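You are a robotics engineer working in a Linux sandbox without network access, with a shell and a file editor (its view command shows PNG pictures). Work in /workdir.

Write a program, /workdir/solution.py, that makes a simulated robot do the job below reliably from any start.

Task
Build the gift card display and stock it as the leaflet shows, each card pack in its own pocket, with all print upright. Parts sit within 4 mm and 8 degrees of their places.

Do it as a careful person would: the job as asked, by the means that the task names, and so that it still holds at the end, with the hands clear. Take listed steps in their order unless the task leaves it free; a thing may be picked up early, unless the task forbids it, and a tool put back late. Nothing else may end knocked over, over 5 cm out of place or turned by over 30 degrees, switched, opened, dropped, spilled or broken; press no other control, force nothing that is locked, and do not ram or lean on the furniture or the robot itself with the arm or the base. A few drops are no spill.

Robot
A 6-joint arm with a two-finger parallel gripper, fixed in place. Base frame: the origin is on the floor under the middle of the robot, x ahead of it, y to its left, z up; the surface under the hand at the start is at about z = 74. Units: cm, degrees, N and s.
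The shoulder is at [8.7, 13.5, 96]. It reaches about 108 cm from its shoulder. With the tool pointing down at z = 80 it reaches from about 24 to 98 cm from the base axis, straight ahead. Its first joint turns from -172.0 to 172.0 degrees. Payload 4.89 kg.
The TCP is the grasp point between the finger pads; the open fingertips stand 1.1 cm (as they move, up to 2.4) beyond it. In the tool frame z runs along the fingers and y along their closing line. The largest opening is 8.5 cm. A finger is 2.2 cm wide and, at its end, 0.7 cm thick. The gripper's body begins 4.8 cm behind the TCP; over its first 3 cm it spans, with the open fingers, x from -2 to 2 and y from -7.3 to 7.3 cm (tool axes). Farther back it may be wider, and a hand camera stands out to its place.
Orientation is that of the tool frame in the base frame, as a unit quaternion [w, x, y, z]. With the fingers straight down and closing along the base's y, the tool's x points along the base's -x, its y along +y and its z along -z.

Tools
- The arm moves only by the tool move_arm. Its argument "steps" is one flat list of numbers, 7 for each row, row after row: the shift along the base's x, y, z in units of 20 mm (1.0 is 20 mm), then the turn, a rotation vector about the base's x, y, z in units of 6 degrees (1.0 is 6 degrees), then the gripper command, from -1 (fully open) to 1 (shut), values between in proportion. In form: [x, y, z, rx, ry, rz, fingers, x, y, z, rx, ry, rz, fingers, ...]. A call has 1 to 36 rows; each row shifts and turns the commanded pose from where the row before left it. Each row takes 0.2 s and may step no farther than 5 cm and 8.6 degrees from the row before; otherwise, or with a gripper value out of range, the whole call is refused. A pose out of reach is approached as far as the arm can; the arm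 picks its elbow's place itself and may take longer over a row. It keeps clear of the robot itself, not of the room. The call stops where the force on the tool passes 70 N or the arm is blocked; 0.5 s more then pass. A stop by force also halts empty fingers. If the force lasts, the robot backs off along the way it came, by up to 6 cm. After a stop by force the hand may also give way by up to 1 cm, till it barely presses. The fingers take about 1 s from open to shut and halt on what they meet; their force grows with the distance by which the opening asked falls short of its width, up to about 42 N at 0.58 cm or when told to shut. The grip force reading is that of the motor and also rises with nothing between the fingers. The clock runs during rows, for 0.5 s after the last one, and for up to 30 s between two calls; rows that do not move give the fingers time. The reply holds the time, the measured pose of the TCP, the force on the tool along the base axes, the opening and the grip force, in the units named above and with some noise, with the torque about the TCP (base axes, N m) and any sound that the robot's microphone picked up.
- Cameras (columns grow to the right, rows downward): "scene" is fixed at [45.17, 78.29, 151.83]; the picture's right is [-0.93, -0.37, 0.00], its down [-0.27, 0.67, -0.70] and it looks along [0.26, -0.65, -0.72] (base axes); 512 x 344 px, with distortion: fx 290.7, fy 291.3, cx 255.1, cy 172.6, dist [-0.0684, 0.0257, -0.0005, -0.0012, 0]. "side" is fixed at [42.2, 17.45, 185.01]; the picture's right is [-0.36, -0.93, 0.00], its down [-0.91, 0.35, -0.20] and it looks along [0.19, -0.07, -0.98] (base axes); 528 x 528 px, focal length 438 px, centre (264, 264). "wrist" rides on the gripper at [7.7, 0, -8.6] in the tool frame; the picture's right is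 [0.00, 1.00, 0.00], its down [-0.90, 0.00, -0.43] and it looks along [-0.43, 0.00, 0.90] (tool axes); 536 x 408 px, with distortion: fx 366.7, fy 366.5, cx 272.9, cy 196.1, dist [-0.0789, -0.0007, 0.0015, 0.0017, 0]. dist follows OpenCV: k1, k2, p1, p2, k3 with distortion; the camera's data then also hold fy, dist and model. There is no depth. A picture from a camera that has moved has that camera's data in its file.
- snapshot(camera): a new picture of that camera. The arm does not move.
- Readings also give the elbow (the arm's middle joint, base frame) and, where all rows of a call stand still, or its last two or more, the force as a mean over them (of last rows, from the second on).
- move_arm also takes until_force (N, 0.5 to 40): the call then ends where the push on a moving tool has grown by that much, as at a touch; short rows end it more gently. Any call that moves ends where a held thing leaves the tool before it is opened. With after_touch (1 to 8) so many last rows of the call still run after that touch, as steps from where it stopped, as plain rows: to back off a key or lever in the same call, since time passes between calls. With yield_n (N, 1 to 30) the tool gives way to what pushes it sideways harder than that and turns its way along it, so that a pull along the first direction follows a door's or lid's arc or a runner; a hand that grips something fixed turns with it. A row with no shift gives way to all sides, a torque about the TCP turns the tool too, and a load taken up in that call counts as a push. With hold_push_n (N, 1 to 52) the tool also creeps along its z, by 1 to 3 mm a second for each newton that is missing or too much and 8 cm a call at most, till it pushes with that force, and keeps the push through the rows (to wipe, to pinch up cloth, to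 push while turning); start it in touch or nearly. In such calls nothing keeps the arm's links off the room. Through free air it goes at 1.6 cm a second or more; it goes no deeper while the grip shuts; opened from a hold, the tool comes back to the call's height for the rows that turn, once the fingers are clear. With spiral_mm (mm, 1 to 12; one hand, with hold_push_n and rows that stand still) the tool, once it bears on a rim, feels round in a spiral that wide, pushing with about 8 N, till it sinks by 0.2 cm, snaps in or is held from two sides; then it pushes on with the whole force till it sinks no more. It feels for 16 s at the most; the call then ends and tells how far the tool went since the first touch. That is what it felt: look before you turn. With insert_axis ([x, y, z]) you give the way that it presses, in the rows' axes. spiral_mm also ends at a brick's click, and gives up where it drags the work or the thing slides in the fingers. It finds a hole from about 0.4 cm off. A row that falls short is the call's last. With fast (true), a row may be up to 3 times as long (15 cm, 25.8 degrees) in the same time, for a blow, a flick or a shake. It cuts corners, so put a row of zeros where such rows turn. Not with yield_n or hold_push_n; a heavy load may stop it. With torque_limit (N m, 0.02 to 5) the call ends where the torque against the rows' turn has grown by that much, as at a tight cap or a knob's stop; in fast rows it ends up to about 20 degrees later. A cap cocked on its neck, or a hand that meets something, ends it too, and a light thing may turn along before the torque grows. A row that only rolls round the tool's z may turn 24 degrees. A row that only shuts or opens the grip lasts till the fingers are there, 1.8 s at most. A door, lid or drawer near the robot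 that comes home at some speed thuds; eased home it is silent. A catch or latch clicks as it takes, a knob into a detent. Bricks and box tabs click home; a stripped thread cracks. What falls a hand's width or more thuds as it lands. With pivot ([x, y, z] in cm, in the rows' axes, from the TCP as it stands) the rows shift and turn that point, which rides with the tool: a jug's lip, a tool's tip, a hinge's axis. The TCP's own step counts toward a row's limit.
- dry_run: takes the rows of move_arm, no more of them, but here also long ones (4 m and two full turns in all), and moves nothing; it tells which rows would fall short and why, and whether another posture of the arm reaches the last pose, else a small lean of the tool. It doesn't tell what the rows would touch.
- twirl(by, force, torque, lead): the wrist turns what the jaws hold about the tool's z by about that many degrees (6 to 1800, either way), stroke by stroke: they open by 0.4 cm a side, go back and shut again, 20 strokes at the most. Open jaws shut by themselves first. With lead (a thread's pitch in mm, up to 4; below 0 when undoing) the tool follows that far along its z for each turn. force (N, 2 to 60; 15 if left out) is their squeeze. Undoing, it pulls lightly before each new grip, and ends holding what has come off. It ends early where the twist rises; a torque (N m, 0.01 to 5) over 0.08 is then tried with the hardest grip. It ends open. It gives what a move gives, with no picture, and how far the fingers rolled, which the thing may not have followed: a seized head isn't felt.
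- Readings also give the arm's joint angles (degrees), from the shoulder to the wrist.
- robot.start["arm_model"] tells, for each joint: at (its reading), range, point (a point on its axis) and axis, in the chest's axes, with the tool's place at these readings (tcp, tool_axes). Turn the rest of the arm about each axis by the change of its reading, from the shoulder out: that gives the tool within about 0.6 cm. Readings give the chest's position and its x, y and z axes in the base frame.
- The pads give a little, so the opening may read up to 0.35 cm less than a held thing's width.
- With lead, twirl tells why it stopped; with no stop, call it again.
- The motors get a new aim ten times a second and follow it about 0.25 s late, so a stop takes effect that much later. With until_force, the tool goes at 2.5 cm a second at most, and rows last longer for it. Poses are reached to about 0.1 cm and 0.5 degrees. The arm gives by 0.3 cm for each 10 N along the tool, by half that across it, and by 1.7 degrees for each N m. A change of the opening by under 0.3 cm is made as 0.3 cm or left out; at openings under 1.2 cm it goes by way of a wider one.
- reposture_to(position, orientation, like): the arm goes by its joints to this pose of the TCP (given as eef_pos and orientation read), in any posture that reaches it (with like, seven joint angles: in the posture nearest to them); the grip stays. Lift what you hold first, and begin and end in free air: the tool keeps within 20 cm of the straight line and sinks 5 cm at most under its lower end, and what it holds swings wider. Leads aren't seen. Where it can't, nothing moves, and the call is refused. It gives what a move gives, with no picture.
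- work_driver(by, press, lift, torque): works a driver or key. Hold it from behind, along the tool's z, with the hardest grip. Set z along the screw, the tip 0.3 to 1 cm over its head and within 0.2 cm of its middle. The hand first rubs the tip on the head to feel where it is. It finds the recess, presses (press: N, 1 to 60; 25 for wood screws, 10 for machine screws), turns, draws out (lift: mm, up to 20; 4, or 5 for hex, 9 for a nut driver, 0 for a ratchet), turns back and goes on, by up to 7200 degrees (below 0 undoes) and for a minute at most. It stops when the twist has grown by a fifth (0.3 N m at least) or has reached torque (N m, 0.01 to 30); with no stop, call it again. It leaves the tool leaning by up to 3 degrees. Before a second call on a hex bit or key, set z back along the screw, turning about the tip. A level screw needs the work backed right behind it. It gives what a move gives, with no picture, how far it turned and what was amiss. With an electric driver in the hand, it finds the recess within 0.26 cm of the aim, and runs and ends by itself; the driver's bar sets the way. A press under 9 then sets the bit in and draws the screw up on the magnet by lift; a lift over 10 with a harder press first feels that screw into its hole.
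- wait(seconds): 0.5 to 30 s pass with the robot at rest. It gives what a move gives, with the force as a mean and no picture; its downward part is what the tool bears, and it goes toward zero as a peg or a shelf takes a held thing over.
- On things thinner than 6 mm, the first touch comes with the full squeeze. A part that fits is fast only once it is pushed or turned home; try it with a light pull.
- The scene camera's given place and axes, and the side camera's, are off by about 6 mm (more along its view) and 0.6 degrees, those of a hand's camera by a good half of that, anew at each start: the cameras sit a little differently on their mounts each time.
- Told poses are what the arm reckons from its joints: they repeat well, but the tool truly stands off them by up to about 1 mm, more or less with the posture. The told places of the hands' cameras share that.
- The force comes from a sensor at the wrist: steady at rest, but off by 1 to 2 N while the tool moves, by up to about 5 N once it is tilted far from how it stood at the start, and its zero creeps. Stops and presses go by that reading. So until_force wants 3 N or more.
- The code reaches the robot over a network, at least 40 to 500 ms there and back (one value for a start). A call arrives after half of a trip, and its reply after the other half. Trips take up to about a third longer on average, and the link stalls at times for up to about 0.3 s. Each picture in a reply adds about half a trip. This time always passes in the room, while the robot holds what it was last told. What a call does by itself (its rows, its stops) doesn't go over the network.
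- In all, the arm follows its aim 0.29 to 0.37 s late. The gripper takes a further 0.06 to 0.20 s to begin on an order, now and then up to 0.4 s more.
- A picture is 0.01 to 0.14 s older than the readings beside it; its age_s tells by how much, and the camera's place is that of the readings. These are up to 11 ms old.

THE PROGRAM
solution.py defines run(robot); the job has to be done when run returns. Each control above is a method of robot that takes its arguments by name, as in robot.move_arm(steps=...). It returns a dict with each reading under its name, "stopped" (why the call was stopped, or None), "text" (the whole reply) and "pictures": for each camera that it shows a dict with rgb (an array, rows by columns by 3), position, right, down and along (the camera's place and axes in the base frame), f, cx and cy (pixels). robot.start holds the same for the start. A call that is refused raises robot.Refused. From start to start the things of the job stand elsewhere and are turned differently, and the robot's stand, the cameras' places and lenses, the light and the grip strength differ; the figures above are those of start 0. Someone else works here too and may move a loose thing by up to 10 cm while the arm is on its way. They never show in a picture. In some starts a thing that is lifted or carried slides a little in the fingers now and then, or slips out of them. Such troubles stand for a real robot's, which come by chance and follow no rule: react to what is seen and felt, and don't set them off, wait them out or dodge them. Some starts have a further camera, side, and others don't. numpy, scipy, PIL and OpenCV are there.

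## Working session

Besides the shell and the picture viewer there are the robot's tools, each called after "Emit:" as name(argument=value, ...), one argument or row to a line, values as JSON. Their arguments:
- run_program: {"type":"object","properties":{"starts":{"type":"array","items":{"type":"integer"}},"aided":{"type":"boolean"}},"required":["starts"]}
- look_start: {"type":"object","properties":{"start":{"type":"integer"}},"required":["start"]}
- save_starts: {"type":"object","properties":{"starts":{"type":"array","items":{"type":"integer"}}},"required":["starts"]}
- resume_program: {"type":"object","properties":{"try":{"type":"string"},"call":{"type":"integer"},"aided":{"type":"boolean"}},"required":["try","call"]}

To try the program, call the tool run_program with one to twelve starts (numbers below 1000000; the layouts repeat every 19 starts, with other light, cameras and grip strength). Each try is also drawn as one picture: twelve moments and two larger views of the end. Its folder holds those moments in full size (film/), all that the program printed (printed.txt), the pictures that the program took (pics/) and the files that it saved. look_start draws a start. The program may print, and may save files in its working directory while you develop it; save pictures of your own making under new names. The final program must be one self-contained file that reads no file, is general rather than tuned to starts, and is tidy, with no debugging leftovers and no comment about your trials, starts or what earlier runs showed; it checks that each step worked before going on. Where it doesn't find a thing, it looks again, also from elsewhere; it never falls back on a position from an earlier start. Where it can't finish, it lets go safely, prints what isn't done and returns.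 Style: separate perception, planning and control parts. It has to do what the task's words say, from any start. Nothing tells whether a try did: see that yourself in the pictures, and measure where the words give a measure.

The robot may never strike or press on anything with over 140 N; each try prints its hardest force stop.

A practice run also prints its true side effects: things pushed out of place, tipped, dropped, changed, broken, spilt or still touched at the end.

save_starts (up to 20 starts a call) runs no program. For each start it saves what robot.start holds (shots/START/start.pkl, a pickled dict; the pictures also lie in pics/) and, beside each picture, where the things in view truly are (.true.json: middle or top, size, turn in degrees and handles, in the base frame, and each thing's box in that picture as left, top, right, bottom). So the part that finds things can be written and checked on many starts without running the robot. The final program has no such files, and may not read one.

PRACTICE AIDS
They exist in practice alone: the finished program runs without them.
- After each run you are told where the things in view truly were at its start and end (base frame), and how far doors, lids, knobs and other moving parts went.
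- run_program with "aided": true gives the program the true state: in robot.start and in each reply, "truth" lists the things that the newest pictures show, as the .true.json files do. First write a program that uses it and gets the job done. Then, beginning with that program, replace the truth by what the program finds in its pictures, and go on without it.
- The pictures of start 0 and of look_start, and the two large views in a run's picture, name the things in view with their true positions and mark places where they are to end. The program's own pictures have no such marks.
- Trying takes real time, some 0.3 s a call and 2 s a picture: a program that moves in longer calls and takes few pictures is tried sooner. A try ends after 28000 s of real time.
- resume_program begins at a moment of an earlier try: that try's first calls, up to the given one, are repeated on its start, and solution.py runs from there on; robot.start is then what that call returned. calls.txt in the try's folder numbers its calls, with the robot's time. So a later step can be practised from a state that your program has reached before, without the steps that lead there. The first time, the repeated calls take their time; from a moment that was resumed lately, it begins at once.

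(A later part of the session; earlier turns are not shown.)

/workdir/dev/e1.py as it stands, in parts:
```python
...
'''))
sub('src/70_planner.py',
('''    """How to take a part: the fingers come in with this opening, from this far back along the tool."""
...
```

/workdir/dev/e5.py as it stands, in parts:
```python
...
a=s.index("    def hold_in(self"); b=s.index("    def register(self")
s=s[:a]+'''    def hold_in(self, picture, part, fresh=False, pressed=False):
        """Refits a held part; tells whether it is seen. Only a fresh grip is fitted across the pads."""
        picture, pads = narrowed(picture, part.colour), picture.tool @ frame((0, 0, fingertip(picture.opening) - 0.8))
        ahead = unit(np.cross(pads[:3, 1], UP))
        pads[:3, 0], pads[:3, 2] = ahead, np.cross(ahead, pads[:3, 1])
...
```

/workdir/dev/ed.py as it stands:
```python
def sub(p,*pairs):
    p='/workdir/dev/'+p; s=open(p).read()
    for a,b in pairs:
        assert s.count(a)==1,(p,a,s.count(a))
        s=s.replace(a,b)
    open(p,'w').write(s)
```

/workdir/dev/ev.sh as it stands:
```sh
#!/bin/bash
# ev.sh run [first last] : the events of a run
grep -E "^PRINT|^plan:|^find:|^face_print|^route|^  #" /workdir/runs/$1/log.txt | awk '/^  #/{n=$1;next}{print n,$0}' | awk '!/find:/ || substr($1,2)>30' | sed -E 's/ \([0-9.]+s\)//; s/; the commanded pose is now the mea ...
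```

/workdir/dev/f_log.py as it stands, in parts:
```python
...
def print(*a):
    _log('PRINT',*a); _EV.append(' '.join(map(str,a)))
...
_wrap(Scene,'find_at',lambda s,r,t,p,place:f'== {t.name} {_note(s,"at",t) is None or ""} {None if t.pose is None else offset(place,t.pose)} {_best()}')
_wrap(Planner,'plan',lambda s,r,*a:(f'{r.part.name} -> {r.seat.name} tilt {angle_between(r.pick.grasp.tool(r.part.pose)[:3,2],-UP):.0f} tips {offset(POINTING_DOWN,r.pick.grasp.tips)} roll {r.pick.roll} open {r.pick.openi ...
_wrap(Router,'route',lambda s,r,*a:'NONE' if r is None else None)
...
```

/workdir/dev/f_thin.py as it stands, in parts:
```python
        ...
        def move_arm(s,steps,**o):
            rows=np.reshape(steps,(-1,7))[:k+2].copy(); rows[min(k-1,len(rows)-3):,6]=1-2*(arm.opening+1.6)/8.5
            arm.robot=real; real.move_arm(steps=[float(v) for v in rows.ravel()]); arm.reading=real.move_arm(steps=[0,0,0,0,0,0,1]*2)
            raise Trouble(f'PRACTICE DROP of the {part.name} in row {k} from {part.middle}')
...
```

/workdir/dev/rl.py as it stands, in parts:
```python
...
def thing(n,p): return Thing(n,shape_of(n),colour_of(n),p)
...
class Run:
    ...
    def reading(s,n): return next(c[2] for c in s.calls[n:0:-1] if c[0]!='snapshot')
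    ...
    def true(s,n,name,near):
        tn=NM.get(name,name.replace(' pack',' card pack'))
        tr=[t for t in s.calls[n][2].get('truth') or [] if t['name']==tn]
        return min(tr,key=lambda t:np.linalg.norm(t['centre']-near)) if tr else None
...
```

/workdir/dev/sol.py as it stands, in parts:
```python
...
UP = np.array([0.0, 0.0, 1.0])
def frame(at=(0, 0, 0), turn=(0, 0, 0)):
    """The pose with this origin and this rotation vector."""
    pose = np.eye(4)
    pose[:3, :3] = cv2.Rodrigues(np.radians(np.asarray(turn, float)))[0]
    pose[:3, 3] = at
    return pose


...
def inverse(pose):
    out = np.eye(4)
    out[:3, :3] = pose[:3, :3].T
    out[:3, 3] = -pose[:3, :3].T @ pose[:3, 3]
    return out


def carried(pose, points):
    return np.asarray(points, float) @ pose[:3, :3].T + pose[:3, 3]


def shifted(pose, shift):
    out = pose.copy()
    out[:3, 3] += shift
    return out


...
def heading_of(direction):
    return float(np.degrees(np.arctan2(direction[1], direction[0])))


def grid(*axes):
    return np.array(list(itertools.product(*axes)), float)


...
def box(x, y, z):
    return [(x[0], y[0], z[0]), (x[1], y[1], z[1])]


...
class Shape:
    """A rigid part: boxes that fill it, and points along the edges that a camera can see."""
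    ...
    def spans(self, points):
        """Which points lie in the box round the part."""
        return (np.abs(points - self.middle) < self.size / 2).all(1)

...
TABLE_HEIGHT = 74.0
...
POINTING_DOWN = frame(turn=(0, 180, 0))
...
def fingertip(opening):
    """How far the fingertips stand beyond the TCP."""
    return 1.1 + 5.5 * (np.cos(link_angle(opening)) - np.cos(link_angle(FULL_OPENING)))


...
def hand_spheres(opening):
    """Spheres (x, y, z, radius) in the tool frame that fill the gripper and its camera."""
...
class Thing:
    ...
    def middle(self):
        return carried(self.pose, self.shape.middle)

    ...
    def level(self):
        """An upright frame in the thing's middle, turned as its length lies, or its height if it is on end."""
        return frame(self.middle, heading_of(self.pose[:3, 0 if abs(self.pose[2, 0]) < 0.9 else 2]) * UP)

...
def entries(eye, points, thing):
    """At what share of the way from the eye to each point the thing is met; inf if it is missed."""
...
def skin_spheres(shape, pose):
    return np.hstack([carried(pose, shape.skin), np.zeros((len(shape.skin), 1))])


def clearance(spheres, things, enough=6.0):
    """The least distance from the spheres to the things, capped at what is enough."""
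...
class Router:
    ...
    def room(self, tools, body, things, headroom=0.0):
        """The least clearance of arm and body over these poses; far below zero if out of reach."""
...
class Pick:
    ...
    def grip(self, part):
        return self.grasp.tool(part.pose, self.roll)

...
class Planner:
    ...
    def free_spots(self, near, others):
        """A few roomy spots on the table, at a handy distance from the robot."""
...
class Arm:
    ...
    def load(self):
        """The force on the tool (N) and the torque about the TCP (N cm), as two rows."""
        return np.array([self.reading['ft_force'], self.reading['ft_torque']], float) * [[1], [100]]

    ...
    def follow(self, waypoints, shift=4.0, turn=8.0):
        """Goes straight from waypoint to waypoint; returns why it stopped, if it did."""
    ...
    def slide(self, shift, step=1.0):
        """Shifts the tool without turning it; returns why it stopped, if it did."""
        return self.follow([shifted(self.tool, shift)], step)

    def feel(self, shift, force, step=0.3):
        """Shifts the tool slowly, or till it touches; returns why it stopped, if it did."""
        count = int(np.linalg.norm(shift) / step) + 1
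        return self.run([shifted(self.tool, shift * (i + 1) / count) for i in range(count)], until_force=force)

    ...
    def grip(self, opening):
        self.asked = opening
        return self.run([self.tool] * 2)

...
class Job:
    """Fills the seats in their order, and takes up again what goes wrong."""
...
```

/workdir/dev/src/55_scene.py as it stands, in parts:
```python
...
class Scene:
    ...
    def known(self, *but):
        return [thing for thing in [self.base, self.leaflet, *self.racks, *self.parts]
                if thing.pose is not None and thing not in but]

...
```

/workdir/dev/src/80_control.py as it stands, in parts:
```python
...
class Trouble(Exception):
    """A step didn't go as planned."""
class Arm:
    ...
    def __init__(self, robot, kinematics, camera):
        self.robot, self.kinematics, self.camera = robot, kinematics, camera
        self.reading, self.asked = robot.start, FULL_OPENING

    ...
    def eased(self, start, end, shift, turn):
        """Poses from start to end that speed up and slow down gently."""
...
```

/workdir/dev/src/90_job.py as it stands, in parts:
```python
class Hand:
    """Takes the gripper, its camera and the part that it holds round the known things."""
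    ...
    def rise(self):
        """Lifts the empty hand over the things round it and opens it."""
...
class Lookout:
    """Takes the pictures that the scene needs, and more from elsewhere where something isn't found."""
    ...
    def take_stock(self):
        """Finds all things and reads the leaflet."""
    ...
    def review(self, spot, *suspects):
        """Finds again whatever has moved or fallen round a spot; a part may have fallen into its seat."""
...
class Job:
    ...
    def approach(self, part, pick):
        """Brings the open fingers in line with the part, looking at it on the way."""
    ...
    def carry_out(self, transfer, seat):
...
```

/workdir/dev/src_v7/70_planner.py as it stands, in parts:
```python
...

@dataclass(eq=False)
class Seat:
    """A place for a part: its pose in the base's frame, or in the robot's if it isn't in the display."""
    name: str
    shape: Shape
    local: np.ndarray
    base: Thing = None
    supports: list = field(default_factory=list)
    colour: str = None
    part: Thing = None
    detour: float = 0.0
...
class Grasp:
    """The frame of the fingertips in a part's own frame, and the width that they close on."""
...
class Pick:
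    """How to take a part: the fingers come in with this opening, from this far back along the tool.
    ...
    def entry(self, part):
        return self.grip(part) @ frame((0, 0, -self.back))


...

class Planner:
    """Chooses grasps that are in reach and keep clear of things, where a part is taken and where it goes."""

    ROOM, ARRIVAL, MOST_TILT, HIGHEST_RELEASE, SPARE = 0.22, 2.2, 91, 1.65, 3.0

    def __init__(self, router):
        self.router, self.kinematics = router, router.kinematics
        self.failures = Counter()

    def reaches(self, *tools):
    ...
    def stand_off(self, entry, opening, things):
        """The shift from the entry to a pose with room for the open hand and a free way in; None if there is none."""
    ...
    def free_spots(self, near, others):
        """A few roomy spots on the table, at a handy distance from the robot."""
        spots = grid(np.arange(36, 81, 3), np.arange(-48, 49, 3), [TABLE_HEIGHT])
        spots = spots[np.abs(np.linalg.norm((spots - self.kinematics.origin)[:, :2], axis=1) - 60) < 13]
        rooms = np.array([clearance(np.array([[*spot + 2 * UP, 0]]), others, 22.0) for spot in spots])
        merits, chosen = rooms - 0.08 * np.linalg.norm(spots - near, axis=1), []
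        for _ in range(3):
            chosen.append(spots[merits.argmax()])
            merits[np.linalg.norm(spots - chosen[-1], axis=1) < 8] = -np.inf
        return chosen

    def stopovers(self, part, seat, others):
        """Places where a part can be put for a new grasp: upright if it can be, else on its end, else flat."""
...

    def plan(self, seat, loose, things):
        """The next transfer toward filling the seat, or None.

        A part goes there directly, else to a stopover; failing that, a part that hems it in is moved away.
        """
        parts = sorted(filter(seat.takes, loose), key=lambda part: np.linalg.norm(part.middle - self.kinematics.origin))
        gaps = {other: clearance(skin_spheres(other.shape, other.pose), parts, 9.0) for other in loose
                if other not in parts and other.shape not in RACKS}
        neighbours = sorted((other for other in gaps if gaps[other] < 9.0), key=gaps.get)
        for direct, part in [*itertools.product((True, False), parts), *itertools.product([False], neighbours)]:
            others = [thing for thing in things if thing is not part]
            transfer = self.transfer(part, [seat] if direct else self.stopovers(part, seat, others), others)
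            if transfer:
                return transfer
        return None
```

View /workdir/runs/021_start120/film.png

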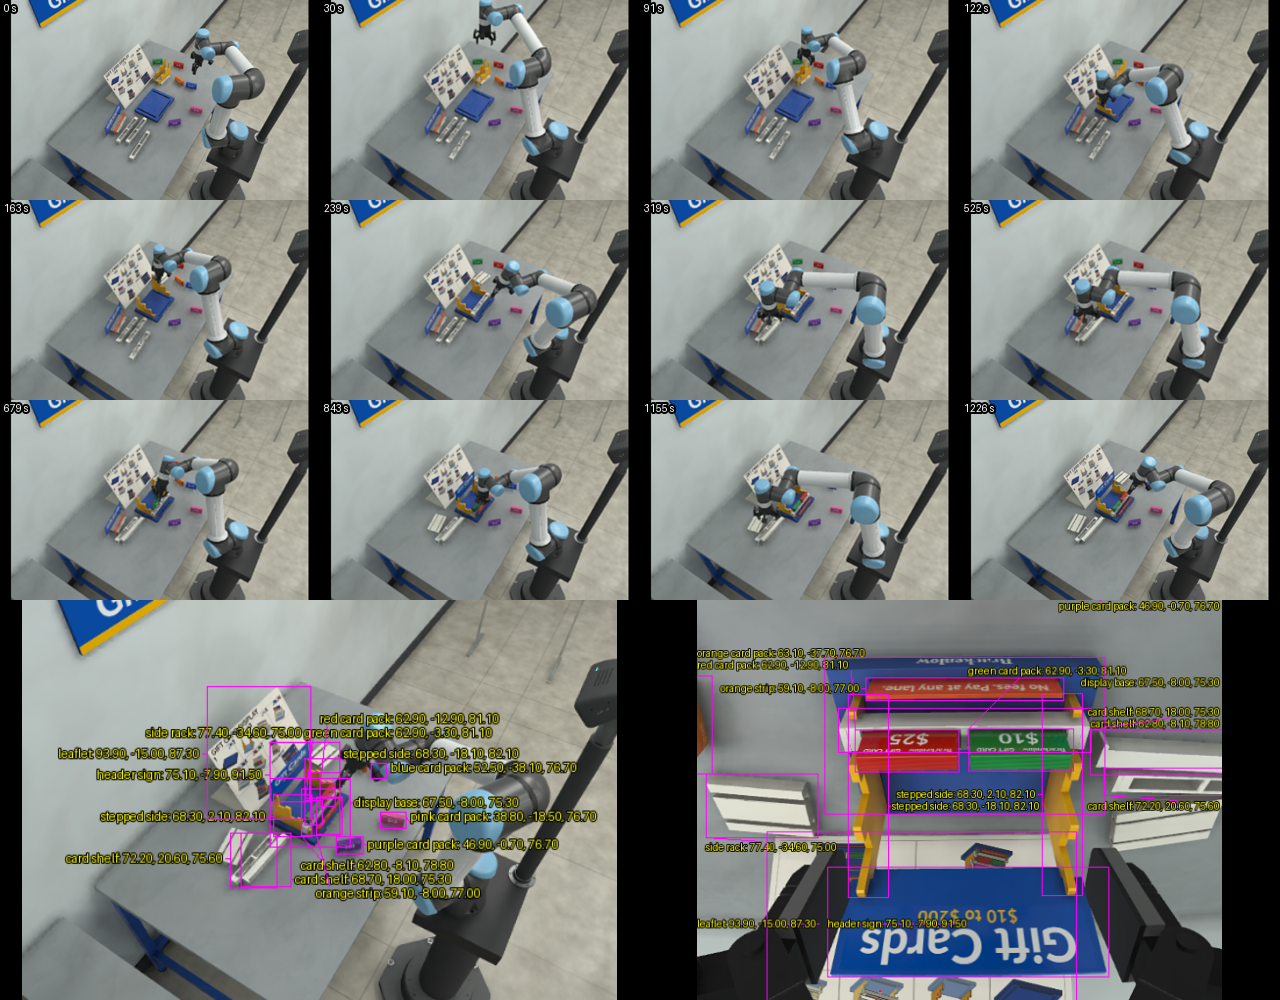

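```bash
cd /workdir/dev && for r in ../runs/019_* ../runs/020_* ../runs/021_*; do b=$(basename $r); ./ev.sh $b | grep -vE "plan: NONE|no grasp" | awk -v b=$b '/plan:/{p=$3; if(t){print "     then:",$3,$4,$5,$6,$7,$8,$9; t=0}} /PRINT/&&!/built/{print b,$1,p":",substr($0,index($0,"PRINT")+6,70); t=1} /find:/{print "     ",substr($0,1,75)}'; done 2>&1 | cut -c1-130 | head -90
```

```text
019_start106 #115 shelf: the shelf has moved.
     then: shelf -> shelf 2 tilt 0 tips
019_start107 #78 shelf: the shelf has moved.
      #88 find: shelf at [53.9 10.1 75.7 ] up [-0. -0. 1.] sup 0.8 weak 0.7 n21
     then: shelf -> shelf 1 tilt 0 tips
019_start109 #313 header: the arm stopped on its way: stopped in row 5: the held thing left the 
      #324 find: header at [87.6 29.3 79.8] up [-0. -0.0 1. ] sup 0.8 weak 0.8 n1
     then: header -> header tilt 4 tips [-5.2
019_start109 #383 strip: the hand has no room at the strip.
     then: strip -> strip tilt 2 tips [2.
020_start110 #84 shelf: the shelf has moved.
     then: shelf -> shelf 1 tilt 0 tips
020_start110 #252 pink: the arm stopped on its way: stopped in row 15: the held thing left the
     then: pink -> free spot tilt 30 tips
020_start112 #227 purple: the arm stopped on its way: stopped in row 4: the held thing left the 
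     then: purple -> free spot tilt 45 tips
020_start112 #278 purple: the hand has no room at the purple.
      #303 find: purple at [36.9 -41.2 78.3] up [-1. -0. 0.] sup 0.9 weak 0.9 n11
     then: purple -> purple tilt 45 tips [2.6
020_start112 #336 pink: the arm stopped on its way: stopped in row 7: the held thing left the 
      #347 find: pink at [76.2 -24.9 76.2 ] up [0.3 0.9 -0. ] sup 0.8 weak 0.7 n4
     then: pink -> free spot tilt 11 tips
020_start112 #356 pink: the pink is not in the grip.
     then: pink -> free spot tilt 11 tips
020_start112 #375 pink: the pink is not in the grip.
     then: pink -> free spot tilt 11 tips
020_start112 #394 pink: the pink is not in the grip.
      #404 find: pink at [79.5 -18.7 74.8] up [0. 1. 0.] sup 0.8 weak 0.8 n7
     then: pink -> free spot tilt 0 tips
020_start115 #36 side: the arm stopped on its way: stopped in row 4: the held thing left the 
      #47 find: side at [76.6 -25.7 81.9] up [0. 0. 1.] sup 0.8 weak 0.8 n10
     then: side -> left side tilt 15 tips
020_start115 #108 shelf: the arm stopped on its way: stopped in row 7: the held thing left the 
     then: shelf -> shelf 1 tilt 0 tips
020_start116 #276 red: the arm stopped on its way: stopped in row 4: the held thing left the 
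     then: red -> red tilt 0 tips [-0.
020_start116 #346 header: the header is not in its seat.
     then: header -> header tilt 4 tips [5.2
020_start118 #260 green: the arm stopped on its way: stopped in row 16: the held thing left the
     then: green -> free spot tilt 45 tips
020_start118 #281 green: the arm stopped on its way: stopped in row 4: the held thing left the 
     then: green -> free spot tilt 45 tips
021_start120 #105 shelf: the arm stopped on its way: stopped in row 6: the held thing left the 
     then: green -> green tilt 45 tips [-0.
021_start120 #186 green: the arm stopped on its way: stopped in row 5: the held thing left the 
     then: green -> green tilt 30 tips [-0.
021_start120 #378 strip: Stopped, as all attempts are used up. Not done: shelf 2, shelf 3, oran
021_start123 #146 shelf: the display has moved.
     then: shelf -> shelf 3 tilt 0 tips
021_start125 #103 shelf: the arm stopped on its way: stopped in row 7: the held thing left the 
     then: shelf -> shelf 2 tilt 0 tips
021_start125 #301 green: the green did not come up: stopped in row 6: the held thing left the t
      #312 find: green at [68.2 -33.8 76.7] up [0. 0. 1.] sup 0.8 weak 0.8 n11
     then: green -> green tilt 0 tips [-0.
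021_start129 #73 shelf: the shelf has moved.
      #83 find: shelf at [43.0 13.6 75.7] up [-0. -0. 1.] sup 0.8 weak 0.7 n21
     then: shelf -> shelf 1 tilt 0 tips
```

```bash
cd /workdir/dev && cat rl.py lib.py t26.py f_drop.py f_thin.py | cut -c1-200
```

```text
from lib import *
import json,os
from PIL import Image
NM={'side':'stepped side','shelf':'card shelf','strip':'orange strip','header':'header sign','base':'display base','leaflet':'leaflet'}
def shape_of(n,pose=None): return {'side':SIDE,'shelf':SHELF,'strip':STRIP,'header':HEADER,'base':BASE,'leaflet':LEAFLET,'rack':SIDE_RACK}.get(n,PACK)
def colour_of(n): return {'side':'yellow','shelf':'white','strip':'coral','header':'blue','base':'blue','leaflet':'white','rack':'white'}.get(n,n.split()[0])
def thing(n,p): return Thing(n,shape_of(n),colour_of(n),p)
def things(L):
    out=[thing(n,p) for n,p in L]
    for t in out:
        if t.name=='rack' and t.pose[1,3]>0: t.shape=SIGN_RACK
    return out
def tool(r):
    w,x,y,z=r['orientation']; return frame(r['eef_pos'],Rotation.from_quat([x,y,z,w]).as_rotvec(degrees=True))
class Run:
    def __init__(s,name):
        s.dir=f'/workdir/runs/{name}'; s.calls=[None]; s.fits=[]
        with open(s.dir+'/rec.pkl','rb') as f:
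            while True:
                try: x=pickle.load(f)
                except Exception: break
                if x[0]=='start': s.start=x[1]
                elif x[0]=='call': s.calls.append(x[1:])
                else: s.fits.append(x[1:])
        s.cam=WristCamera()
        if s.fits: s.cam.error,s.cam.mount,s.cam.calibrated=s.fits[-1][5],s.fits[-1][6],True
    def reading(s,n): return next(c[2] for c in s.calls[n:0:-1] if c[0]!='snapshot')
    def pic(s,n):
        f=sorted(glob.glob(f'{s.dir}/pics/*_wrist.json'),key=lambda f:int(os.path.basename(f).split('_')[0]))[len(s.snaps(1,n))]
        d=json.load(open(f)); d['rgb']=np.array(Image.open(f[:-4]+'png').convert('RGB'))
        p=Picture(d,s.cam,s.reading(n)['width']); assert np.linalg.norm(p.tool[:3,3]-s.reading(n)['eef_pos'])<0.7,(f,n)
        return p
    def snaps(s,a,b): return [n for n in range(a,b+1) if s.calls[n][0]=='snapshot']
    def true(s,n,name,near):
        tn=NM.get(name,name.replace(' pack',' card pack'))
        tr=[t for t in s.calls[n][2].get('truth') or [] if t['name']==tn]
        return min(tr,key=lambda t:np.linalg.norm(t['centre']-near)) if tr else None
if __name__=='__main__':
    lim=float(sys.argv[2])
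    for d in sorted(glob.glob(f'/workdir/runs/{sys.argv[1]}*')):
        R=Run(os.path.basename(d)); out=[]
        for n,kind,name,pose,oth,ce,mo,was in R.fits:
            if pose is None or name=='leaflet': continue
            th=thing(name,pose); t=R.true(n,name,th.middle)
            if t is None: continue
            e=(t['centre']-th.middle)@pose[:3,:3]
            if np.abs(e).max()>lim and np.abs(e).max()<15: out.append(f"{n}{kind[0]}:{name[:5]}{np.round(e,1)}".replace(' ',''))
        print(d[-7:],len(out),*out[:9])
import glob,sys,types,pickle,numpy as np,cv2
src=''.join(open(f).read() for f in sorted(glob.glob('/workdir/dev/src/*.py')))
open('/workdir/dev/sol.py','w').write(src)
from sol import *
import sol
np.set_printoptions(precision=3,suppress=True,linewidth=170)
def from_truth(t):
    return frame((t['centre'][0],t['centre'][1],t['foot_top_z'][0]),(0,0,t['yaw']))
def draw(pic,things,others=(),sc=2,flip=True):
    im=np.clip(pic.rgb[...,::-1]*(0.6+0.4*pic.free()[...,None])+60*(1-pic.free()[...,None]),0,255).astype(np.uint8)
    im=cv2.resize(im,None,fx=sc,fy=sc,interpolation=cv2.INTER_CUBIC)
    for th in things:
        s=EdgeSight(pic,th,[o for o in others if o is not th],4,th.pose)
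        if not len(s.pixels): continue
        m,c=s.nearest_edges(1.5)
        for p,mm,cc,w in zip(s.pixels,m,c,s.weights):
            col=(0,255,0) if abs(mm)<1 and cc>2.5 else (0,0,255)
            if w<0.1: col=(255,128,0)
            cv2.circle(im,tuple(int(round(v)) for v in ((p+0.5)*sc-0.5)*8),10,col,-1,cv2.LINE_AA,3)
    return np.ascontiguousarray(im[::-1,::-1]) if flip else im
def tile(ims,n=2,path='/workdir/view/a.png'):
    ims=list(ims)
    while len(ims)%n: ims.append(ims[0]*0)
    cv2.imwrite(path,np.vstack([np.hstack(ims[i:i+n]) for i in range(0,len(ims),n)]))
SH={'stepped side':SIDE,'card shelf':SHELF,'orange strip':STRIP,'header sign':HEADER,'display base':BASE,'side rack':SIDE_RACK,'sign rack':SIGN_RACK,'leaflet':LEAFLET}
def truth_things(truths):
    th={}
    for tr in truths:
        for t in tr or []: th[(t['name'],tuple(t['centre']))]=t
    out=[]
    for t in th.values():
        sh=SH.get(t['name'],PACK); pose=from_truth(t)
        if sh is LEAFLET: pose=frame((*t['centre'][:2],74),(0,0,t['yaw']))@frame((0,-9.55,0))@LEAFLET_REST
        out.append(Thing(t['name'],sh,'',pose))
    return out
def surveys():
    for f in sorted(glob.glob('/workdir/runs/*/survey.pkl')):
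        S=pickle.load(open(f,'rb')); cam=WristCamera()
        yield int(f.split('start')[1].split('/')[0]),cam,[Picture(s[1],cam,s[5]) for s in S],truth_things([s[2] for s in S])
CO={'stepped side':'yellow','card shelf':'white','orange strip':'coral','header sign':'blue','display base':'blue','leaflet':'white'}
def err(pose,T,name,shape):
    best=None
    for t in T:
        if t.name!=name: continue
        o=offset(t.pose,pose)
        if shape is not SIDE and abs(o[5])>90: o=offset(t.pose,pose@frame(turn=(0,0,180)))
        if best is None or np.linalg.norm(o[:3])<np.linalg.norm(best[:3]): best=o
    return best
from rl import *
ims=[]
for a in sys.argv[1:]:
    r,n=a.split(':'); n=int(n); R=Run(r)
    f=next(f for f in R.fits if f[0]==n and f[1] in('hold','refit')); pic=R.pic(n); oth=things(f[4])
    was=thing(f[2],f[7]); t=R.true(n,f[2],was.middle); print(a,f[2],was.middle,was.heights,t and {k:t[k] for k in('centre','foot_top_z','yaw')})
    ims.append(draw(pic,[was],oth,sc=1.5 if len(sys.argv)>2 else 2) if 0 else draw(pic,[was],oth))
tile([cv2.resize(i,None,fx=0.7,fy=0.7,interpolation=cv2.INTER_AREA) for i in ims],2)
# practice only: lets parts fall on purpose, to exercise the rescue
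_KINDS=(SHELF,PACK); _CHANCE=0.6; _DROPPED=Counter(); _RNG=None
_take=Job.take
def _take_and_drop(self,part,pick):
    global _RNG
    _take(self,part,pick)
    if _RNG is None: _RNG=np.random.default_rng(int(abs(part.middle[1])*1e5))
    _DROPPED[part]+=1
    if part.shape in _KINDS and _DROPPED[part]==1 and part.pose[2,2]>0.9 and _RNG.random()<_CHANCE:
        arm=self.arm; arm.slide(_RNG.uniform(4,7)*UP)
        level=replace(part,pose=arm.tool@self.hand.hold).level
        for way in _RNG.permutation([-1,1]):
            goal=level@frame(turn=(way*_RNG.uniform(25,40),0,0))@inverse(level)@arm.tool
            if self.router.room([goal],self.hand.body,self.scene.known(part))>0.5: arm.follow([goal]); break
        arm.grip(arm.opening+2.5); arm.grip(0.0)
        raise Trouble(f'PRACTICE DROP of the {part.name}')
Job.take=_take_and_drop
# practice only: lets thin parts fall on purpose on their way, to exercise the rescue
_KINDS=(SIDE,HEADER,STRIP); _DROPPED=Counter(); _RNG=None; _SKIP=(PACK,); _ROWS=(4,14)
_put=Job.put
def _put_or_drop(self,seat,turn):
    global _RNG
    part,arm=self.hand.part,self.arm
    if _RNG is None: _RNG=np.random.default_rng(int(abs(part.middle[1])*1e5))
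    _DROPPED[part]+=1
    if part.shape not in _KINDS or _DROPPED[part]>1: return _put(self,seat,turn)
    real=arm.robot; k=int(_RNG.integers(*_ROWS))
    class Fake:
        Refused=real.Refused
        def move_arm(s,steps,**o):
            rows=np.reshape(steps,(-1,7))[:k+2].copy(); rows[min(k-1,len(rows)-3):,6]=1-2*(arm.opening+1.6)/8.5
            arm.robot=real; real.move_arm(steps=[float(v) for v in rows.ravel()]); arm.reading=real.move_arm(steps=[0,0,0,0,0,0,1]*2)
            raise Trouble(f'PRACTICE DROP of the {part.name} in row {k} from {part.middle}')
    arm.robot=Fake()
    try: _put(self,seat,turn)
    finally: arm.robot=real
Job.put=_put_or_drop
_ao=assembly_order
def assembly_order(base,plan): return [s for s in _ao(base,plan) if s.shape not in _SKIP]
_loose=Lookout.loose.fget
Job.ROUNDS=1; Job.MOST_ATTEMPTS=6
```

```bash
cd /workdir/dev && cat build.py && grep -l "arm_model" *.py; sed -n 112,120p ../runs/021_start120/calls.txt | cut -c1-150; cat > f_x1.py <<'EOF'
import pickle
np.set_printoptions(precision=2,suppress=True,linewidth=200)
def run(robot):
    print(sorted(robot.start))
    start=pickle.load(open('/workdir/runs/021_start120/rec.pkl','rb'))[1]
    class R:
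        Refused=robot.Refused
        def __getattr__(s,n): return getattr(robot,n)
    r=R(); r.start={**start,**robot.start}
    job=Job(r); arm=job.arm
    arm.reading=robot.move_arm(steps=[0,0,0,0,0,0,-1])
    def show(tag):
        t=robot.snapshot(camera='scene').get('truth')
        print(tag,arm.reading['eef_pos'],arm.reading['ft_force'],arm.reading['stopped'],[(x['centre'],x['yaw']) for x in t if 'shelf' in x['name'] and x['centre'][1]>0])
    arm.slide(8*UP)
    top=frame((68.7,18.0,76.6+fingertip(0)+14),(0,0,0))@POINTING_DOWN
    arm.follow([shifted(top,12*UP),top]); arm.grip(0.0); arm.slide(-12*UP); show('over')
    arm.feel(-3*UP,5); show('touch')
    arm.run([shifted(arm.tool,(0,i*0.5,0)) for i in range(1,11)],hold_push_n=6); show('6N')
    arm.run([shifted(arm.tool,(0,i*0.5,0)) for i in range(1,11)],hold_push_n=15); show('15N')
    arm.run([shifted(arm.tool,(0,i*0.5,0)) for i in range(1,11)]); show('plain')
    arm.run([shifted(arm.tool,(-i*0.5,0,0)) for i in range(1,11)],hold_push_n=6); show('sideways')
    arm.slide(10*UP); show('up')
EOF
python build.py f_x1.py
```

```text
import glob,sys
src=''.join(open(f).read() for f in sorted(glob.glob('/workdir/dev/src/*.py')))
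src=src.rstrip('\n')+'\n'
for f in sys.argv[1:]: src+='\n\n'+open(f'/workdir/dev/{f}').read()
open('/workdir/solution.py','w').write(src)
print(len(src.splitlines()),'lines')
m1.py
sol.py
112 278.3 s snapshot
113 282.3 s move_arm
114 282.8 s snapshot
115 286.8 s move_arm
116 287.2 s snapshot
117 318.8 s move_arm
118 320.3 s move_arm
119 324.0 s move_arm
120 324.5 s snapshot
2037 lines
```

Emit:
resume_program(
  try="021_start120",
  call=116,
  aided=true,
)

```text
start 120: the program ran to its end; ended at 328 s after 18 calls; force stops 0; side effects: none; picture: runs/022_start120/film.png
truly, at the start (base frame, cm): stepped side middle [75.0, -34.3, 81.9], turned -98.0 degrees; stepped side middle [79.9, -34.9, 81.9], turned -98.0 degrees; card shelf middle [57.7, 26.0, 75.6], turned 93.0 degrees; card shelf middle [66.1, 17.7, 75.6], turned -89.0 degrees; card shelf middle [71.7, 20.6, 75.6], turned -90.0 degrees; green card pack middle [89.8, -48.3, 76.7], turned -141.0 degrees; red card pack middle [72.3, -53.9, 76.7], turned -169.0 degrees; purple card pack middle [46.9, -0.7, 76.7], turned -137.0 degrees; pink card pack middle [38.8, -18.5, 76.7], turned 17.0 degrees; orange card pack middle [63.1, -37.7, 76.7], turned -15.0 degrees; blue card pack middle [52.5, -38.1, 76.7], turned -166.0 degrees; orange strip middle [79.1, 19.3, 76.8], turned -78.0 degrees; header sign middle [83.3, 20.2, 79.8], turned -78.0 degrees; display base middle [67.5, -8.0, 75.3], turned -90.0 degrees; side rack middle [77.4, -34.6, 75.0], turned -98.0 degrees
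truly, at the end (base frame, cm): stepped side middle [68.3, 2.1, 82.1], turned 0.0 degrees; stepped side middle [68.3, -18.1, 82.1], turned 0.0 degrees; card shelf middle [62.8, -8.1, 78.8], turned 90.0 degrees; card shelf middle [64.1, 33.2, 75.3], turned -71.0 degrees; card shelf middle [72.2, 20.6, 75.6], turned -92.0 degrees; green card pack middle [89.8, -48.3, 76.7], turned -141.0 degrees; red card pack middle [72.3, -53.9, 76.7], turned -169.0 degrees; purple card pack middle [46.9, -0.7, 76.7], turned -137.0 degrees; pink card pack middle [38.8, -18.5, 76.7], turned 17.0 degrees; orange card pack middle [63.1, -37.7, 76.7], turned -15.0 degrees; blue card pack middle [52.5, -38.1, 76.7], turned -166.0 degrees; orange strip middle [79.1, 19.3, 76.8], turned -78.0 degrees; header sign middle [83.3, 20.2, 79.8], turned -78.0 degrees; sign rack middle [81.3, 19.8, 75.0], turned -78.0 degrees; display base middle [67.5, -8.0, 75.3], turned -90.0 degrees
['arm_model', 'chest axes', 'chest position', 'eef_pos', 'elbow', 'ft_force', 'ft_torque', 'gripper_force', 'joint angles', 'orientation', 'pictures', 'stopped', 'taken', 'text', 'time', 'truth', 'width']
over [68.74, 17.99, 81.01] [0.2, 0.3, 0.0] None [([68.7, 18.0, 75.3], -93.0), ([72.2, 20.6, 75.6], -92.0)]
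touch [68.76, 18.01, 78.99] [0.7, 0.7, 0.2] stopped in row 10: the force on the tool changed by as much as was asked; the commanded pose now lies on the row's line, as far along as the tool got [([68.7, 18.0, 75.3], -93.0), ([72.2, 20.6, 75.6], -92.0)]
6N [68.84, 22.94, 79.01] [1.1, -2.2, 6.1] None [([68.8, 22.9, 75.3], -93.0), ([72.2, 20.6, 75.6], -92.0)]
15N [68.91, 27.9, 79.01] [0.7, -4.0, 13.9] None [([68.9, 27.9, 75.3], -93.0), ([72.2, 20.6, 75.6], -92.0)]
plain [68.87, 32.9, 79.01] [0.0, -4.8, 14.4] None [([68.8, 32.9, 75.3], -93.0), ([72.2, 20.6, 75.6], -92.0)]
sideways [63.84, 33.05, 79.0] [2.7, 0.3, 6.2] None [([64.1, 33.2, 75.3], -71.0), ([72.2, 20.6, 75.6], -92.0)]
up [63.68, 33.01, 88.72] [0.5, 0.9, -0.5] None [([64.1, 33.2, 75.3], -71.0), ([72.2, 20.6, 75.6], -92.0)]
```

```bash
cd /workdir/dev && cat > e6.py <<'EOF'
from ed import sub
sub('src/70_planner.py',
('''class Planner:
''','''@dataclass
class Drag:
    """A lying part is to slide over the table by a shift, under fingertips that press on it."""
    part: Thing
    pick: Pick
    shift: np.ndarray


class Planner:
'''),
('''    def plan(self, seat, loose, things):
        """The next transfer toward filling the seat, or None.

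        A part goes there directly, else to a stopover; failing that, a part that hems it in is moved away.
        """
''','''    def handiness(self, part, others):
        """How easy the part is to get at: the room round it, less its distance from where the arm works best."""
        reach = np.linalg.norm((part.middle - self.kinematics.origin)[:2])
        return clearance(skin_spheres(part.shape, part.pose), others, 15.0) - max(0.0, abs(reach - 56) - 6) / 3

    def presses(self, part, others):
        """The ways to set both fingertips on top of a lying part, astride its balance."""
        balance = carried(part.pose, part.shape.balance)
        top = balance + 20 * (1 - entries(balance + 20 * UP, [balance], part)[0]) * UP
        for turn in (90, -90) if top[2] < TABLE_HEIGHT + 4.5 else ():
            tips = frame(top, (heading_of(part.level[:3, 0]) + turn) * UP) @ POINTING_DOWN
            pick = Pick(Grasp(inverse(part.pose) @ tips, 5.0, 0.0), roll=0.0, opening=5.0, back=2.5, lift=0.0)
            pick.stand_off = self.stand_off(pick.entry(part), pick.opening, [part, *others])
            if pick.stand_off is not None:
                yield pick

    def drag(self, part, others):
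        """The straight slide that makes a lying part the handiest; None if none gains much."""
        need = np.clip(clearance(skin_spheres(part.shape, part.pose), others) - 0.1, -0.1, 0.5)
        best = self.handiness(part, others) + 2, None
        for pick, turn in itertools.product(self.presses(part, others), range(0, 360, 15)):
            for distance in np.arange(1.5, 34, 1.5):
                shift = distance * (part.level @ frame(turn=turn * UP))[:3, 0]
                moved = replace(part, pose=shifted(part.pose, shift))
                if (clearance(skin_spheres(part.shape, moved.pose), others) < need
                        or self.router.room([pick.grip(moved)], hand_spheres(pick.opening), others) < self.ROOM):
                    break
                merit = self.handiness(moved, others) - 0.05 * distance
                if merit > best[0] and WORK_AREA.spans(moved.middle[None]):
                    best = merit, Drag(part, pick, shift)
        return best[1]

    def plan(self, seat, loose, things):
        """The next step toward filling the seat, or None.

        A part goes there directly, else to a stopover, else it is dragged into the open;
        failing all that, a part that hems it in is moved away.
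        """
'''),
('''        for direct, part in [*itertools.product((True, False), parts), *itertools.product([False], neighbours)]:
            others = [thing for thing in things if thing is not part]
            transfer = self.transfer(part, [seat] if direct else self.stopovers(part, seat, others), others)
            if transfer:
                return transfer
        return None
''','''
        def direct(part, others):
            return self.transfer(part, [seat], others)

        def aside(part, others):
            return self.transfer(part, self.stopovers(part, seat, others), others)

        options = [*itertools.product((direct, aside, self.drag), parts), *itertools.product([aside], neighbours)]
        steps = (way(part, [thing for thing in things if thing is not part]) for way, part in options)
        return next(filter(None, steps), None)
'''),
('''        spots = grid(np.arange(36, 81, 3), np.arange(-48, 49, 3), [TABLE_HEIGHT])
''','''        spots = grid(*map(np.arange, WORK_AREA.low[:2], WORK_AREA.high[:2], (3, 3)), [TABLE_HEIGHT])
'''),
('''@dataclass(eq=False)
class Seat:
''','''WORK_AREA = Shape([box((36, 81), (-48, 49), (TABLE_HEIGHT, TABLE_HEIGHT + 20))], [])


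@dataclass(eq=False)
class Seat:
'''))
EOF
cat > x2.py <<'EOF'
import json,numpy as np,cv2
from PIL import Image
d=json.load(open('/workdir/start0/pics/000_scene.json')); im=np.array(Image.open('/workdir/start0/pics/000_scene.png').convert('RGB'))
xs=np.arange(-10,140,0.25); ys=np.arange(110,-130,-0.25)
P=np.stack(np.broadcast_arrays(xs[::-1,None],ys[None],74.0),-1)-d['position']
R=np.array([d['right'],d['down'],d['along']]); L=P@R.T
x,y=L[...,0]/np.maximum(L[...,2],1),L[...,1]/np.maximum(L[...,2],1); r=x*x+y*y; k=d['dist']; g=1+k[0]*r+k[1]*r*r
out=cv2.remap(im,(x*g*d['f']+d['cx']).astype(np.float32),(y*g*d['fy']+d['cy']).astype(np.float32),cv2.INTER_LINEAR)
for X in range(0,140,20): cv2.line(out,(0,int((140-X)*4)),(960,int((140-X)*4)),(255,255,0),1); cv2.putText(out,str(X),(2,int((140-X)*4)-2),0,0.4,(255,255,0))
for Y in range(-120,110,20): cv2.line(out,(int((110-Y)*4),0),(int((110-Y)*4),600),(255,255,0),1); cv2.putText(out,str(Y),(int((110-Y)*4)+2,10),0,0.4,(255,255,0))
Image.fromarray(out).save('/workdir/view/a.png')
EOF
python x2.py; grep -o '"name": "display base"[^}]*' ../shots/0/pics/*scene.true.json 2>/dev/null | head -2 | cut -c1-200
```

```text
"name": "display base", "centre": [72.5, 7.0, 75.3], "size": [25.0, 19.4, 2.6], "yaw": -90.0, "tilt": 0, "foot_top_z": [74.0, 76.6], "box": [225, 138, 298, 200]
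```

View /workdir/view/a.png

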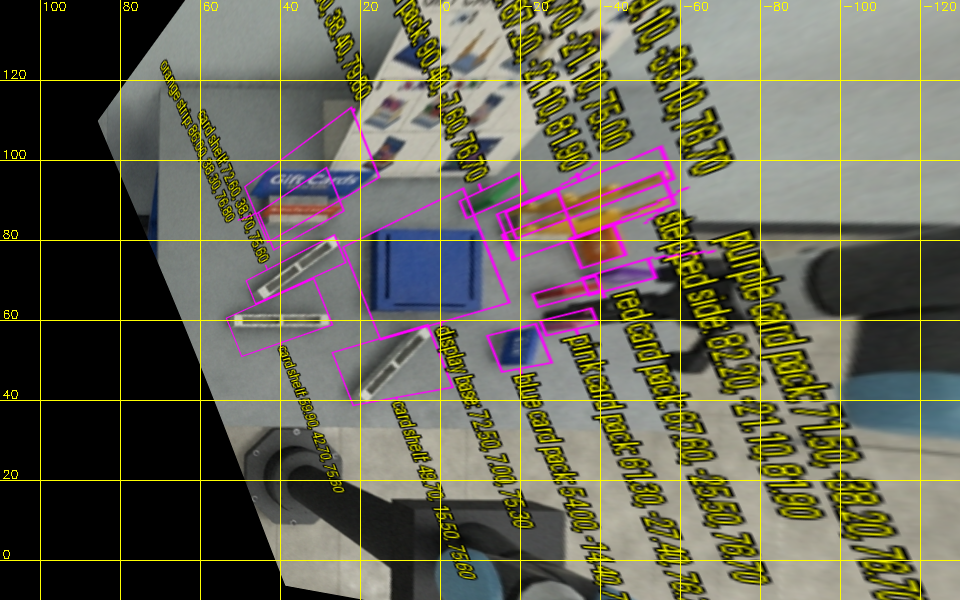

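```bash
cd /workdir/dev && ls ../shots | tr '\n' ' '; cat > x2.py <<'EOF'
import json,numpy as np,cv2,glob,pickle,sys
from PIL import Image
outs=[]
for s in sys.argv[1:]:
    st=pickle.load(open(f'/workdir/shots/{s}/start.pkl','rb')); d=st['pictures']['scene']; im=np.array(d['rgb'])
    T=[t for f in glob.glob(f'/workdir/shots/{s}/pics/*.true.json') for t in (lambda j:j if isinstance(j,list) else j.get('things',j))(json.load(open(f)))]
    b=[t['centre'] for t in T if t['name']=='display base']; print(s,b[:1],st['chest position'])
    xs=np.arange(0,130,0.5); ys=np.arange(90,-100,-0.5)
    P=np.stack(np.broadcast_arrays(xs[::-1,None],ys[None],74.0),-1)-d['position']
    R=np.array([d['right'],d['down'],d['along']]); L=P@R.T
    x,y=L[...,0]/np.maximum(L[...,2],1),L[...,1]/np.maximum(L[...,2],1); r=x*x+y*y; k=d['dist']; g=1+k[0]*r+k[1]*r*r
    out=cv2.remap(im,(x*g*d['f']+d['cx']).astype(np.float32),(y*g*d['fy']+d['cy']).astype(np.float32),cv2.INTER_LINEAR)
    for X in range(0,140,20): cv2.line(out,(0,int((130-X)*2)),(20,int((130-X)*2)),(255,255,0),1); cv2.putText(out,str(X),(2,int((130-X)*2)-2),0,0.4,(255,255,0))
    for Y in range(-80,90,20): cv2.line(out,(int((90-Y)*2),0),(int((90-Y)*2),20),(255,255,0),1); cv2.putText(out,str(Y),(int((90-Y)*2)+2,10),0,0.35,(255,255,0))
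    cv2.rectangle(out,((90-48)*2,(130-81)*2),((90+48)*2,(130-36)*2),(255,0,0),1)
    outs.append(out)
Image.fromarray(np.vstack([np.hstack(outs[i:i+3]) for i in range(0,len(outs),3)])).save('/workdir/view/a.png')
EOF
python x2.py 8 9 12 13 6 3
```

```text
0 1 10 11 12 13 14 15 16 17 18 2 3 4 5 6 7 8 9 8 [[57.5, -8.0, 75.3]] [-0.01, 0.01, 96.0]
9 [[77.5, -3.0, 75.3]] [-0.0, -0.0, 95.98]
12 [[77.5, 2.0, 75.3]] [-0.01, 0.0, 96.01]
13 [[77.5, 7.0, 75.3]] [-0.01, 0.0, 96.0]
6 [] [-0.0, -0.01, 95.99]
3 [[62.5, -8.0, 75.3]] [0.02, 0.0, 95.98]
```

View /workdir/view/a.png

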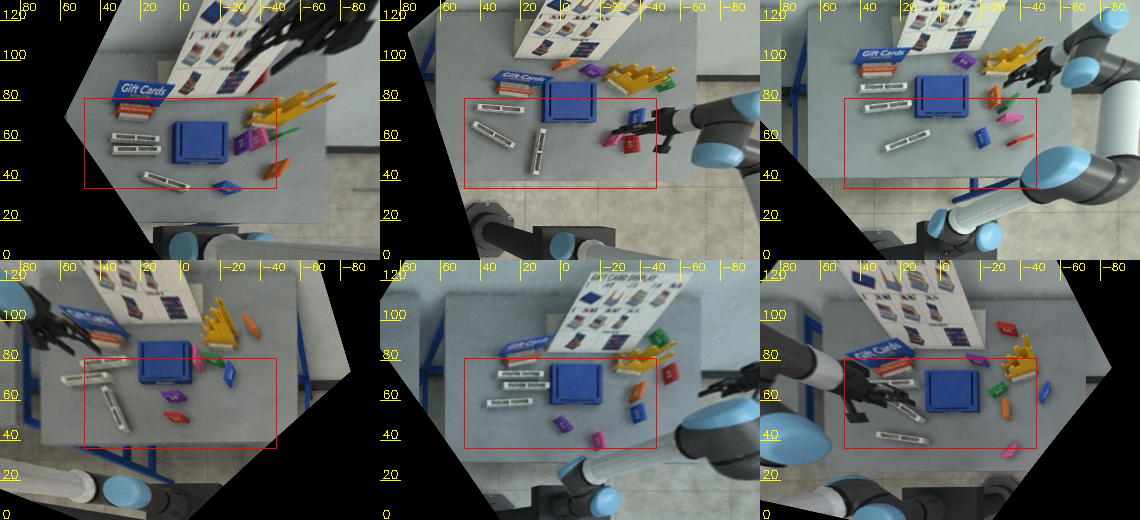

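```bash
cd /workdir/dev && python - <<'EOF'
s=open('e6.py').read()
a=s.index("('''        spots = grid(np.arange(36")
s=s[:a]+'''(\'\'\'    def free_spots(self, near, others):
        """A few roomy spots on the table, at a handy distance from the robot."""
        spots = grid(np.arange(36, 81, 3), np.arange(-48, 49, 3), [TABLE_HEIGHT])
\'\'\',\'\'\'    def free_spots(self, part, others):
        """A few roomy spots on the table, at a handy distance from the robot."""
        margin = part.shape.size[0] / 2
        spots = grid(*(np.arange(low + margin, high - margin, 3) for low, high in self.table.T), [TABLE_HEIGHT])
\'\'\'),
("np.linalg.norm(spots - near, axis=1)","np.linalg.norm(spots - part.middle, axis=1)"),
("self.free_spots(part.middle, others)","self.free_spots(part, others)"),
(\'\'\'    def __init__(self, router):
        self.router, self.kinematics = router, router.kinematics
\'\'\',\'\'\'    def __init__(self, router, table):
        self.router, self.kinematics, self.table = router, router.kinematics, table
\'\'\'))
sub('src/55_scene.py',
(\'\'\'    def sketch(self\'\'\',\'\'\'    def extent(self):
        """The least and the greatest x and y of the known things: what lies between is surely table."""
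        points = np.vstack([carried(thing.pose, thing.shape.skin) for thing in self.known()])[:, :2]
        return np.array([points.min(0), points.max(0)])

    def sketch(self\'\'\'))
sub('src/80_control.py',
(\'\'\'    def align(self\'\'\',\'\'\'    def rub(self, goal):
        """Goes straight to the goal while it presses lightly along the tool; returns why it stopped, if it did."""
        return self.run(self.eased(self.tool, goal, 1.1, 6.0) + [goal], hold_push_n=6)

    def align(self\'\'\'))
sub('src/90_job.py',
(\'\'\'        self.planner, self.hand = Planner(self.router), Hand(self.arm, self.router, self.scene)
        self.lookout = Lookout(self.hand)
\'\'\',\'\'\'        self.hand = Hand(self.arm, self.router, self.scene)
        self.lookout, self.planner = Lookout(self.hand), None
\'\'\'),
(\'\'\'        self.lookout.take_stock()
\'\'\',\'\'\'        self.lookout.take_stock()
        self.planner = Planner(self.router, self.scene.extent())
\'\'\'),
(\'\'\'    def plan_drop(self\'\'\',\'\'\'    def drag(self, part, pick, shift):
        """Slides a lying part over the table, and looks where it has got to."""
        arm = self.arm
        self.approach(part, pick)
        if not arm.feel(-(pick.back + 1.0) * UP, 5, 0.5):
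            raise Trouble(f'the fingers did not meet the {part.name}')
        start = arm.tool
        arm.rub(shifted(start, shift))
        part.pose = shifted(part.pose, (arm.tool - start)[:3, 3] * (1, 1, 0))
        arm.slide(pick.back * UP)
        self.hand.rise()
        self.lookout.review(part.middle, part)

    def plan_drop(self\'\'\'),
(\'\'\'        transfer = None if arrived else self.planner.plan(seat, self.lookout.loose, self.scene.known())
        part = transfer.part if transfer else (arrived or parts)[0]
        before = part.pose
        self.attempts[seat] += 1 if transfer else 4
\'\'\',\'\'\'        step = None if arrived else self.planner.plan(seat, self.lookout.loose, self.scene.known())
        part = step.part if step else (arrived or parts)[0]
        before = part.pose
        self.attempts[seat] += 1 if step else 4
\'\'\'),
(\'\'\'            elif transfer:
                self.carry_out(transfer, seat)
\'\'\',\'\'\'            elif isinstance(step, Transfer):
                self.carry_out(step, seat)
            elif isinstance(step, Drag):
                self.drag(part, step.pick, step.shift)
\'\'\'),
("transfer and transfer.pick.grasp","step and step.pick.grasp"))
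'''
s=s.replace("if merit > best[0] and WORK_AREA.spans(moved.middle[None]):","if merit > best[0] and (np.clip(moved.middle[:2], *self.table) == moved.middle[:2]).all():")
open('e6.py','w').write(s)
EOF
PYTHONPATH=. python e6.py && awk 'length>120 {print FILENAME": "FNR}' src/*.py; python - <<'EOF'
s=open('/workdir/dev/f_log.py').read()
s=s.replace("""(f'{r.part.name} -> {r.seat.name} tilt""","""(f'{r.part.name} -> {r.seat.name if hasattr(r,"seat") else "DRAG "+str(r.shift)} tilt""")
open('/workdir/dev/f_log.py','w').write(s)
EOF
cat t25.py; python build.py f_log.py
```

```text
# plain plans on all layouts
from lib import *
import time
PLAN={(2,-1):'orange',(2,1):'blue',(1,-1):'purple',(1,1):'pink',(0,-1):'green',(0,1):'red'}
st=pickle.load(open('/workdir/shots/0/start.pkl','rb'))
for s,T in pickle.load(open('truths.pkl','rb')):
    T=[Thing(n,SH.get(n,PACK),'',p) for n,p in T]
    base=[t for t in T if t.shape is BASE]
    if not base or len(T)<15: print(s,'incomplete',len(T)); continue
    for t in T:
        if t.shape is PACK: t.colour=t.name.split()[0]
        if t.shape in(HEADER,STRIP) and t.pose[0,1]<0: t.pose=t.pose@HALF_TURN
    P=Planner(Router(Kinematics(st))); seats=assembly_order(base[0],PLAN); done=[]; out=[]; t0=time.time()
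    for seat in seats:
        steps=[]
        for k in range(4):
            tr=P.plan(seat,[t for t in T if t not in done and t.shape in (PACK,SHELF,SIDE,HEADER,STRIP)],T)
            if tr is None: steps.append('NONE'); break
            steps.append(f'{angle_between(tr.pick.grip(tr.part)[:3,2],-UP):.0f}'+(f'r{tr.pick.roll}' if tr.pick.roll else ''))
            tr.part.pose=tr.seat.pose@tr.turn
            if tr.seat is seat: seat.part=tr.part; done.append(tr.part); break
        out.append('>'.join(steps))
    print(s,' '.join(out),f'{time.time()-t0:.0f}s',flush=True)
2149 lines
```

Emit:
resume_program(
  try="021_start120",
  call=116,
  aided=true,
)

```text
start 120: the program ran to its end; ended at 413 s after 52 calls; force stops 0; side effects: none; picture: runs/023_start120/film.png
truly, at the start (base frame, cm): stepped side middle [75.0, -34.3, 81.9], turned -98.0 degrees; stepped side middle [79.9, -34.9, 81.9], turned -98.0 degrees; card shelf middle [57.7, 26.0, 75.6], turned 93.0 degrees; card shelf middle [66.1, 17.7, 75.6], turned -89.0 degrees; card shelf middle [71.7, 20.6, 75.6], turned -90.0 degrees; green card pack middle [89.8, -48.3, 76.7], turned -141.0 degrees; red card pack middle [72.3, -53.9, 76.7], turned -169.0 degrees; purple card pack middle [46.9, -0.7, 76.7], turned -137.0 degrees; pink card pack middle [38.8, -18.5, 76.7], turned 17.0 degrees; orange card pack middle [63.1, -37.7, 76.7], turned -15.0 degrees; blue card pack middle [52.5, -38.1, 76.7], turned -166.0 degrees; orange strip middle [79.1, 19.3, 76.8], turned -78.0 degrees; header sign middle [83.3, 20.2, 79.8], turned -78.0 degrees; display base middle [67.5, -8.0, 75.3], turned -90.0 degrees; side rack middle [77.4, -34.6, 75.0], turned -98.0 degrees
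truly, at the end (base frame, cm): stepped side middle [68.3, 2.1, 82.1], turned 0.0 degrees; stepped side middle [68.3, -18.1, 82.1], turned 0.0 degrees; card shelf middle [62.8, -8.1, 78.8], turned 90.0 degrees; card shelf middle [68.7, 18.0, 75.3], turned -93.0 degrees; card shelf middle [72.2, 20.6, 75.6], turned -92.0 degrees; green card pack middle [89.8, -48.3, 76.7], turned -141.0 degrees; red card pack middle [72.3, -53.9, 76.7], turned -169.0 degrees; purple card pack middle [46.9, -0.7, 76.7], turned -137.0 degrees; pink card pack middle [38.8, -18.5, 76.7], turned 17.0 degrees; orange card pack middle [63.1, -37.7, 76.7], turned -15.0 degrees; blue card pack middle [52.5, -38.1, 76.7], turned -166.0 degrees; orange strip middle [79.1, 19.3, 76.8], turned -78.0 degrees; header sign middle [83.3, 20.2, 79.8], turned -78.0 degrees; display base middle [67.5, -8.0, 75.3], turned -90.0 degrees; leaflet middle [93.9, -15.0, 87.3], turned -90.0 degrees; side rack middle [77.4, -34.6, 75.0], turned -98.0 degrees
0 troubles; Stopped, as the base is not found. Not done: everything.
```

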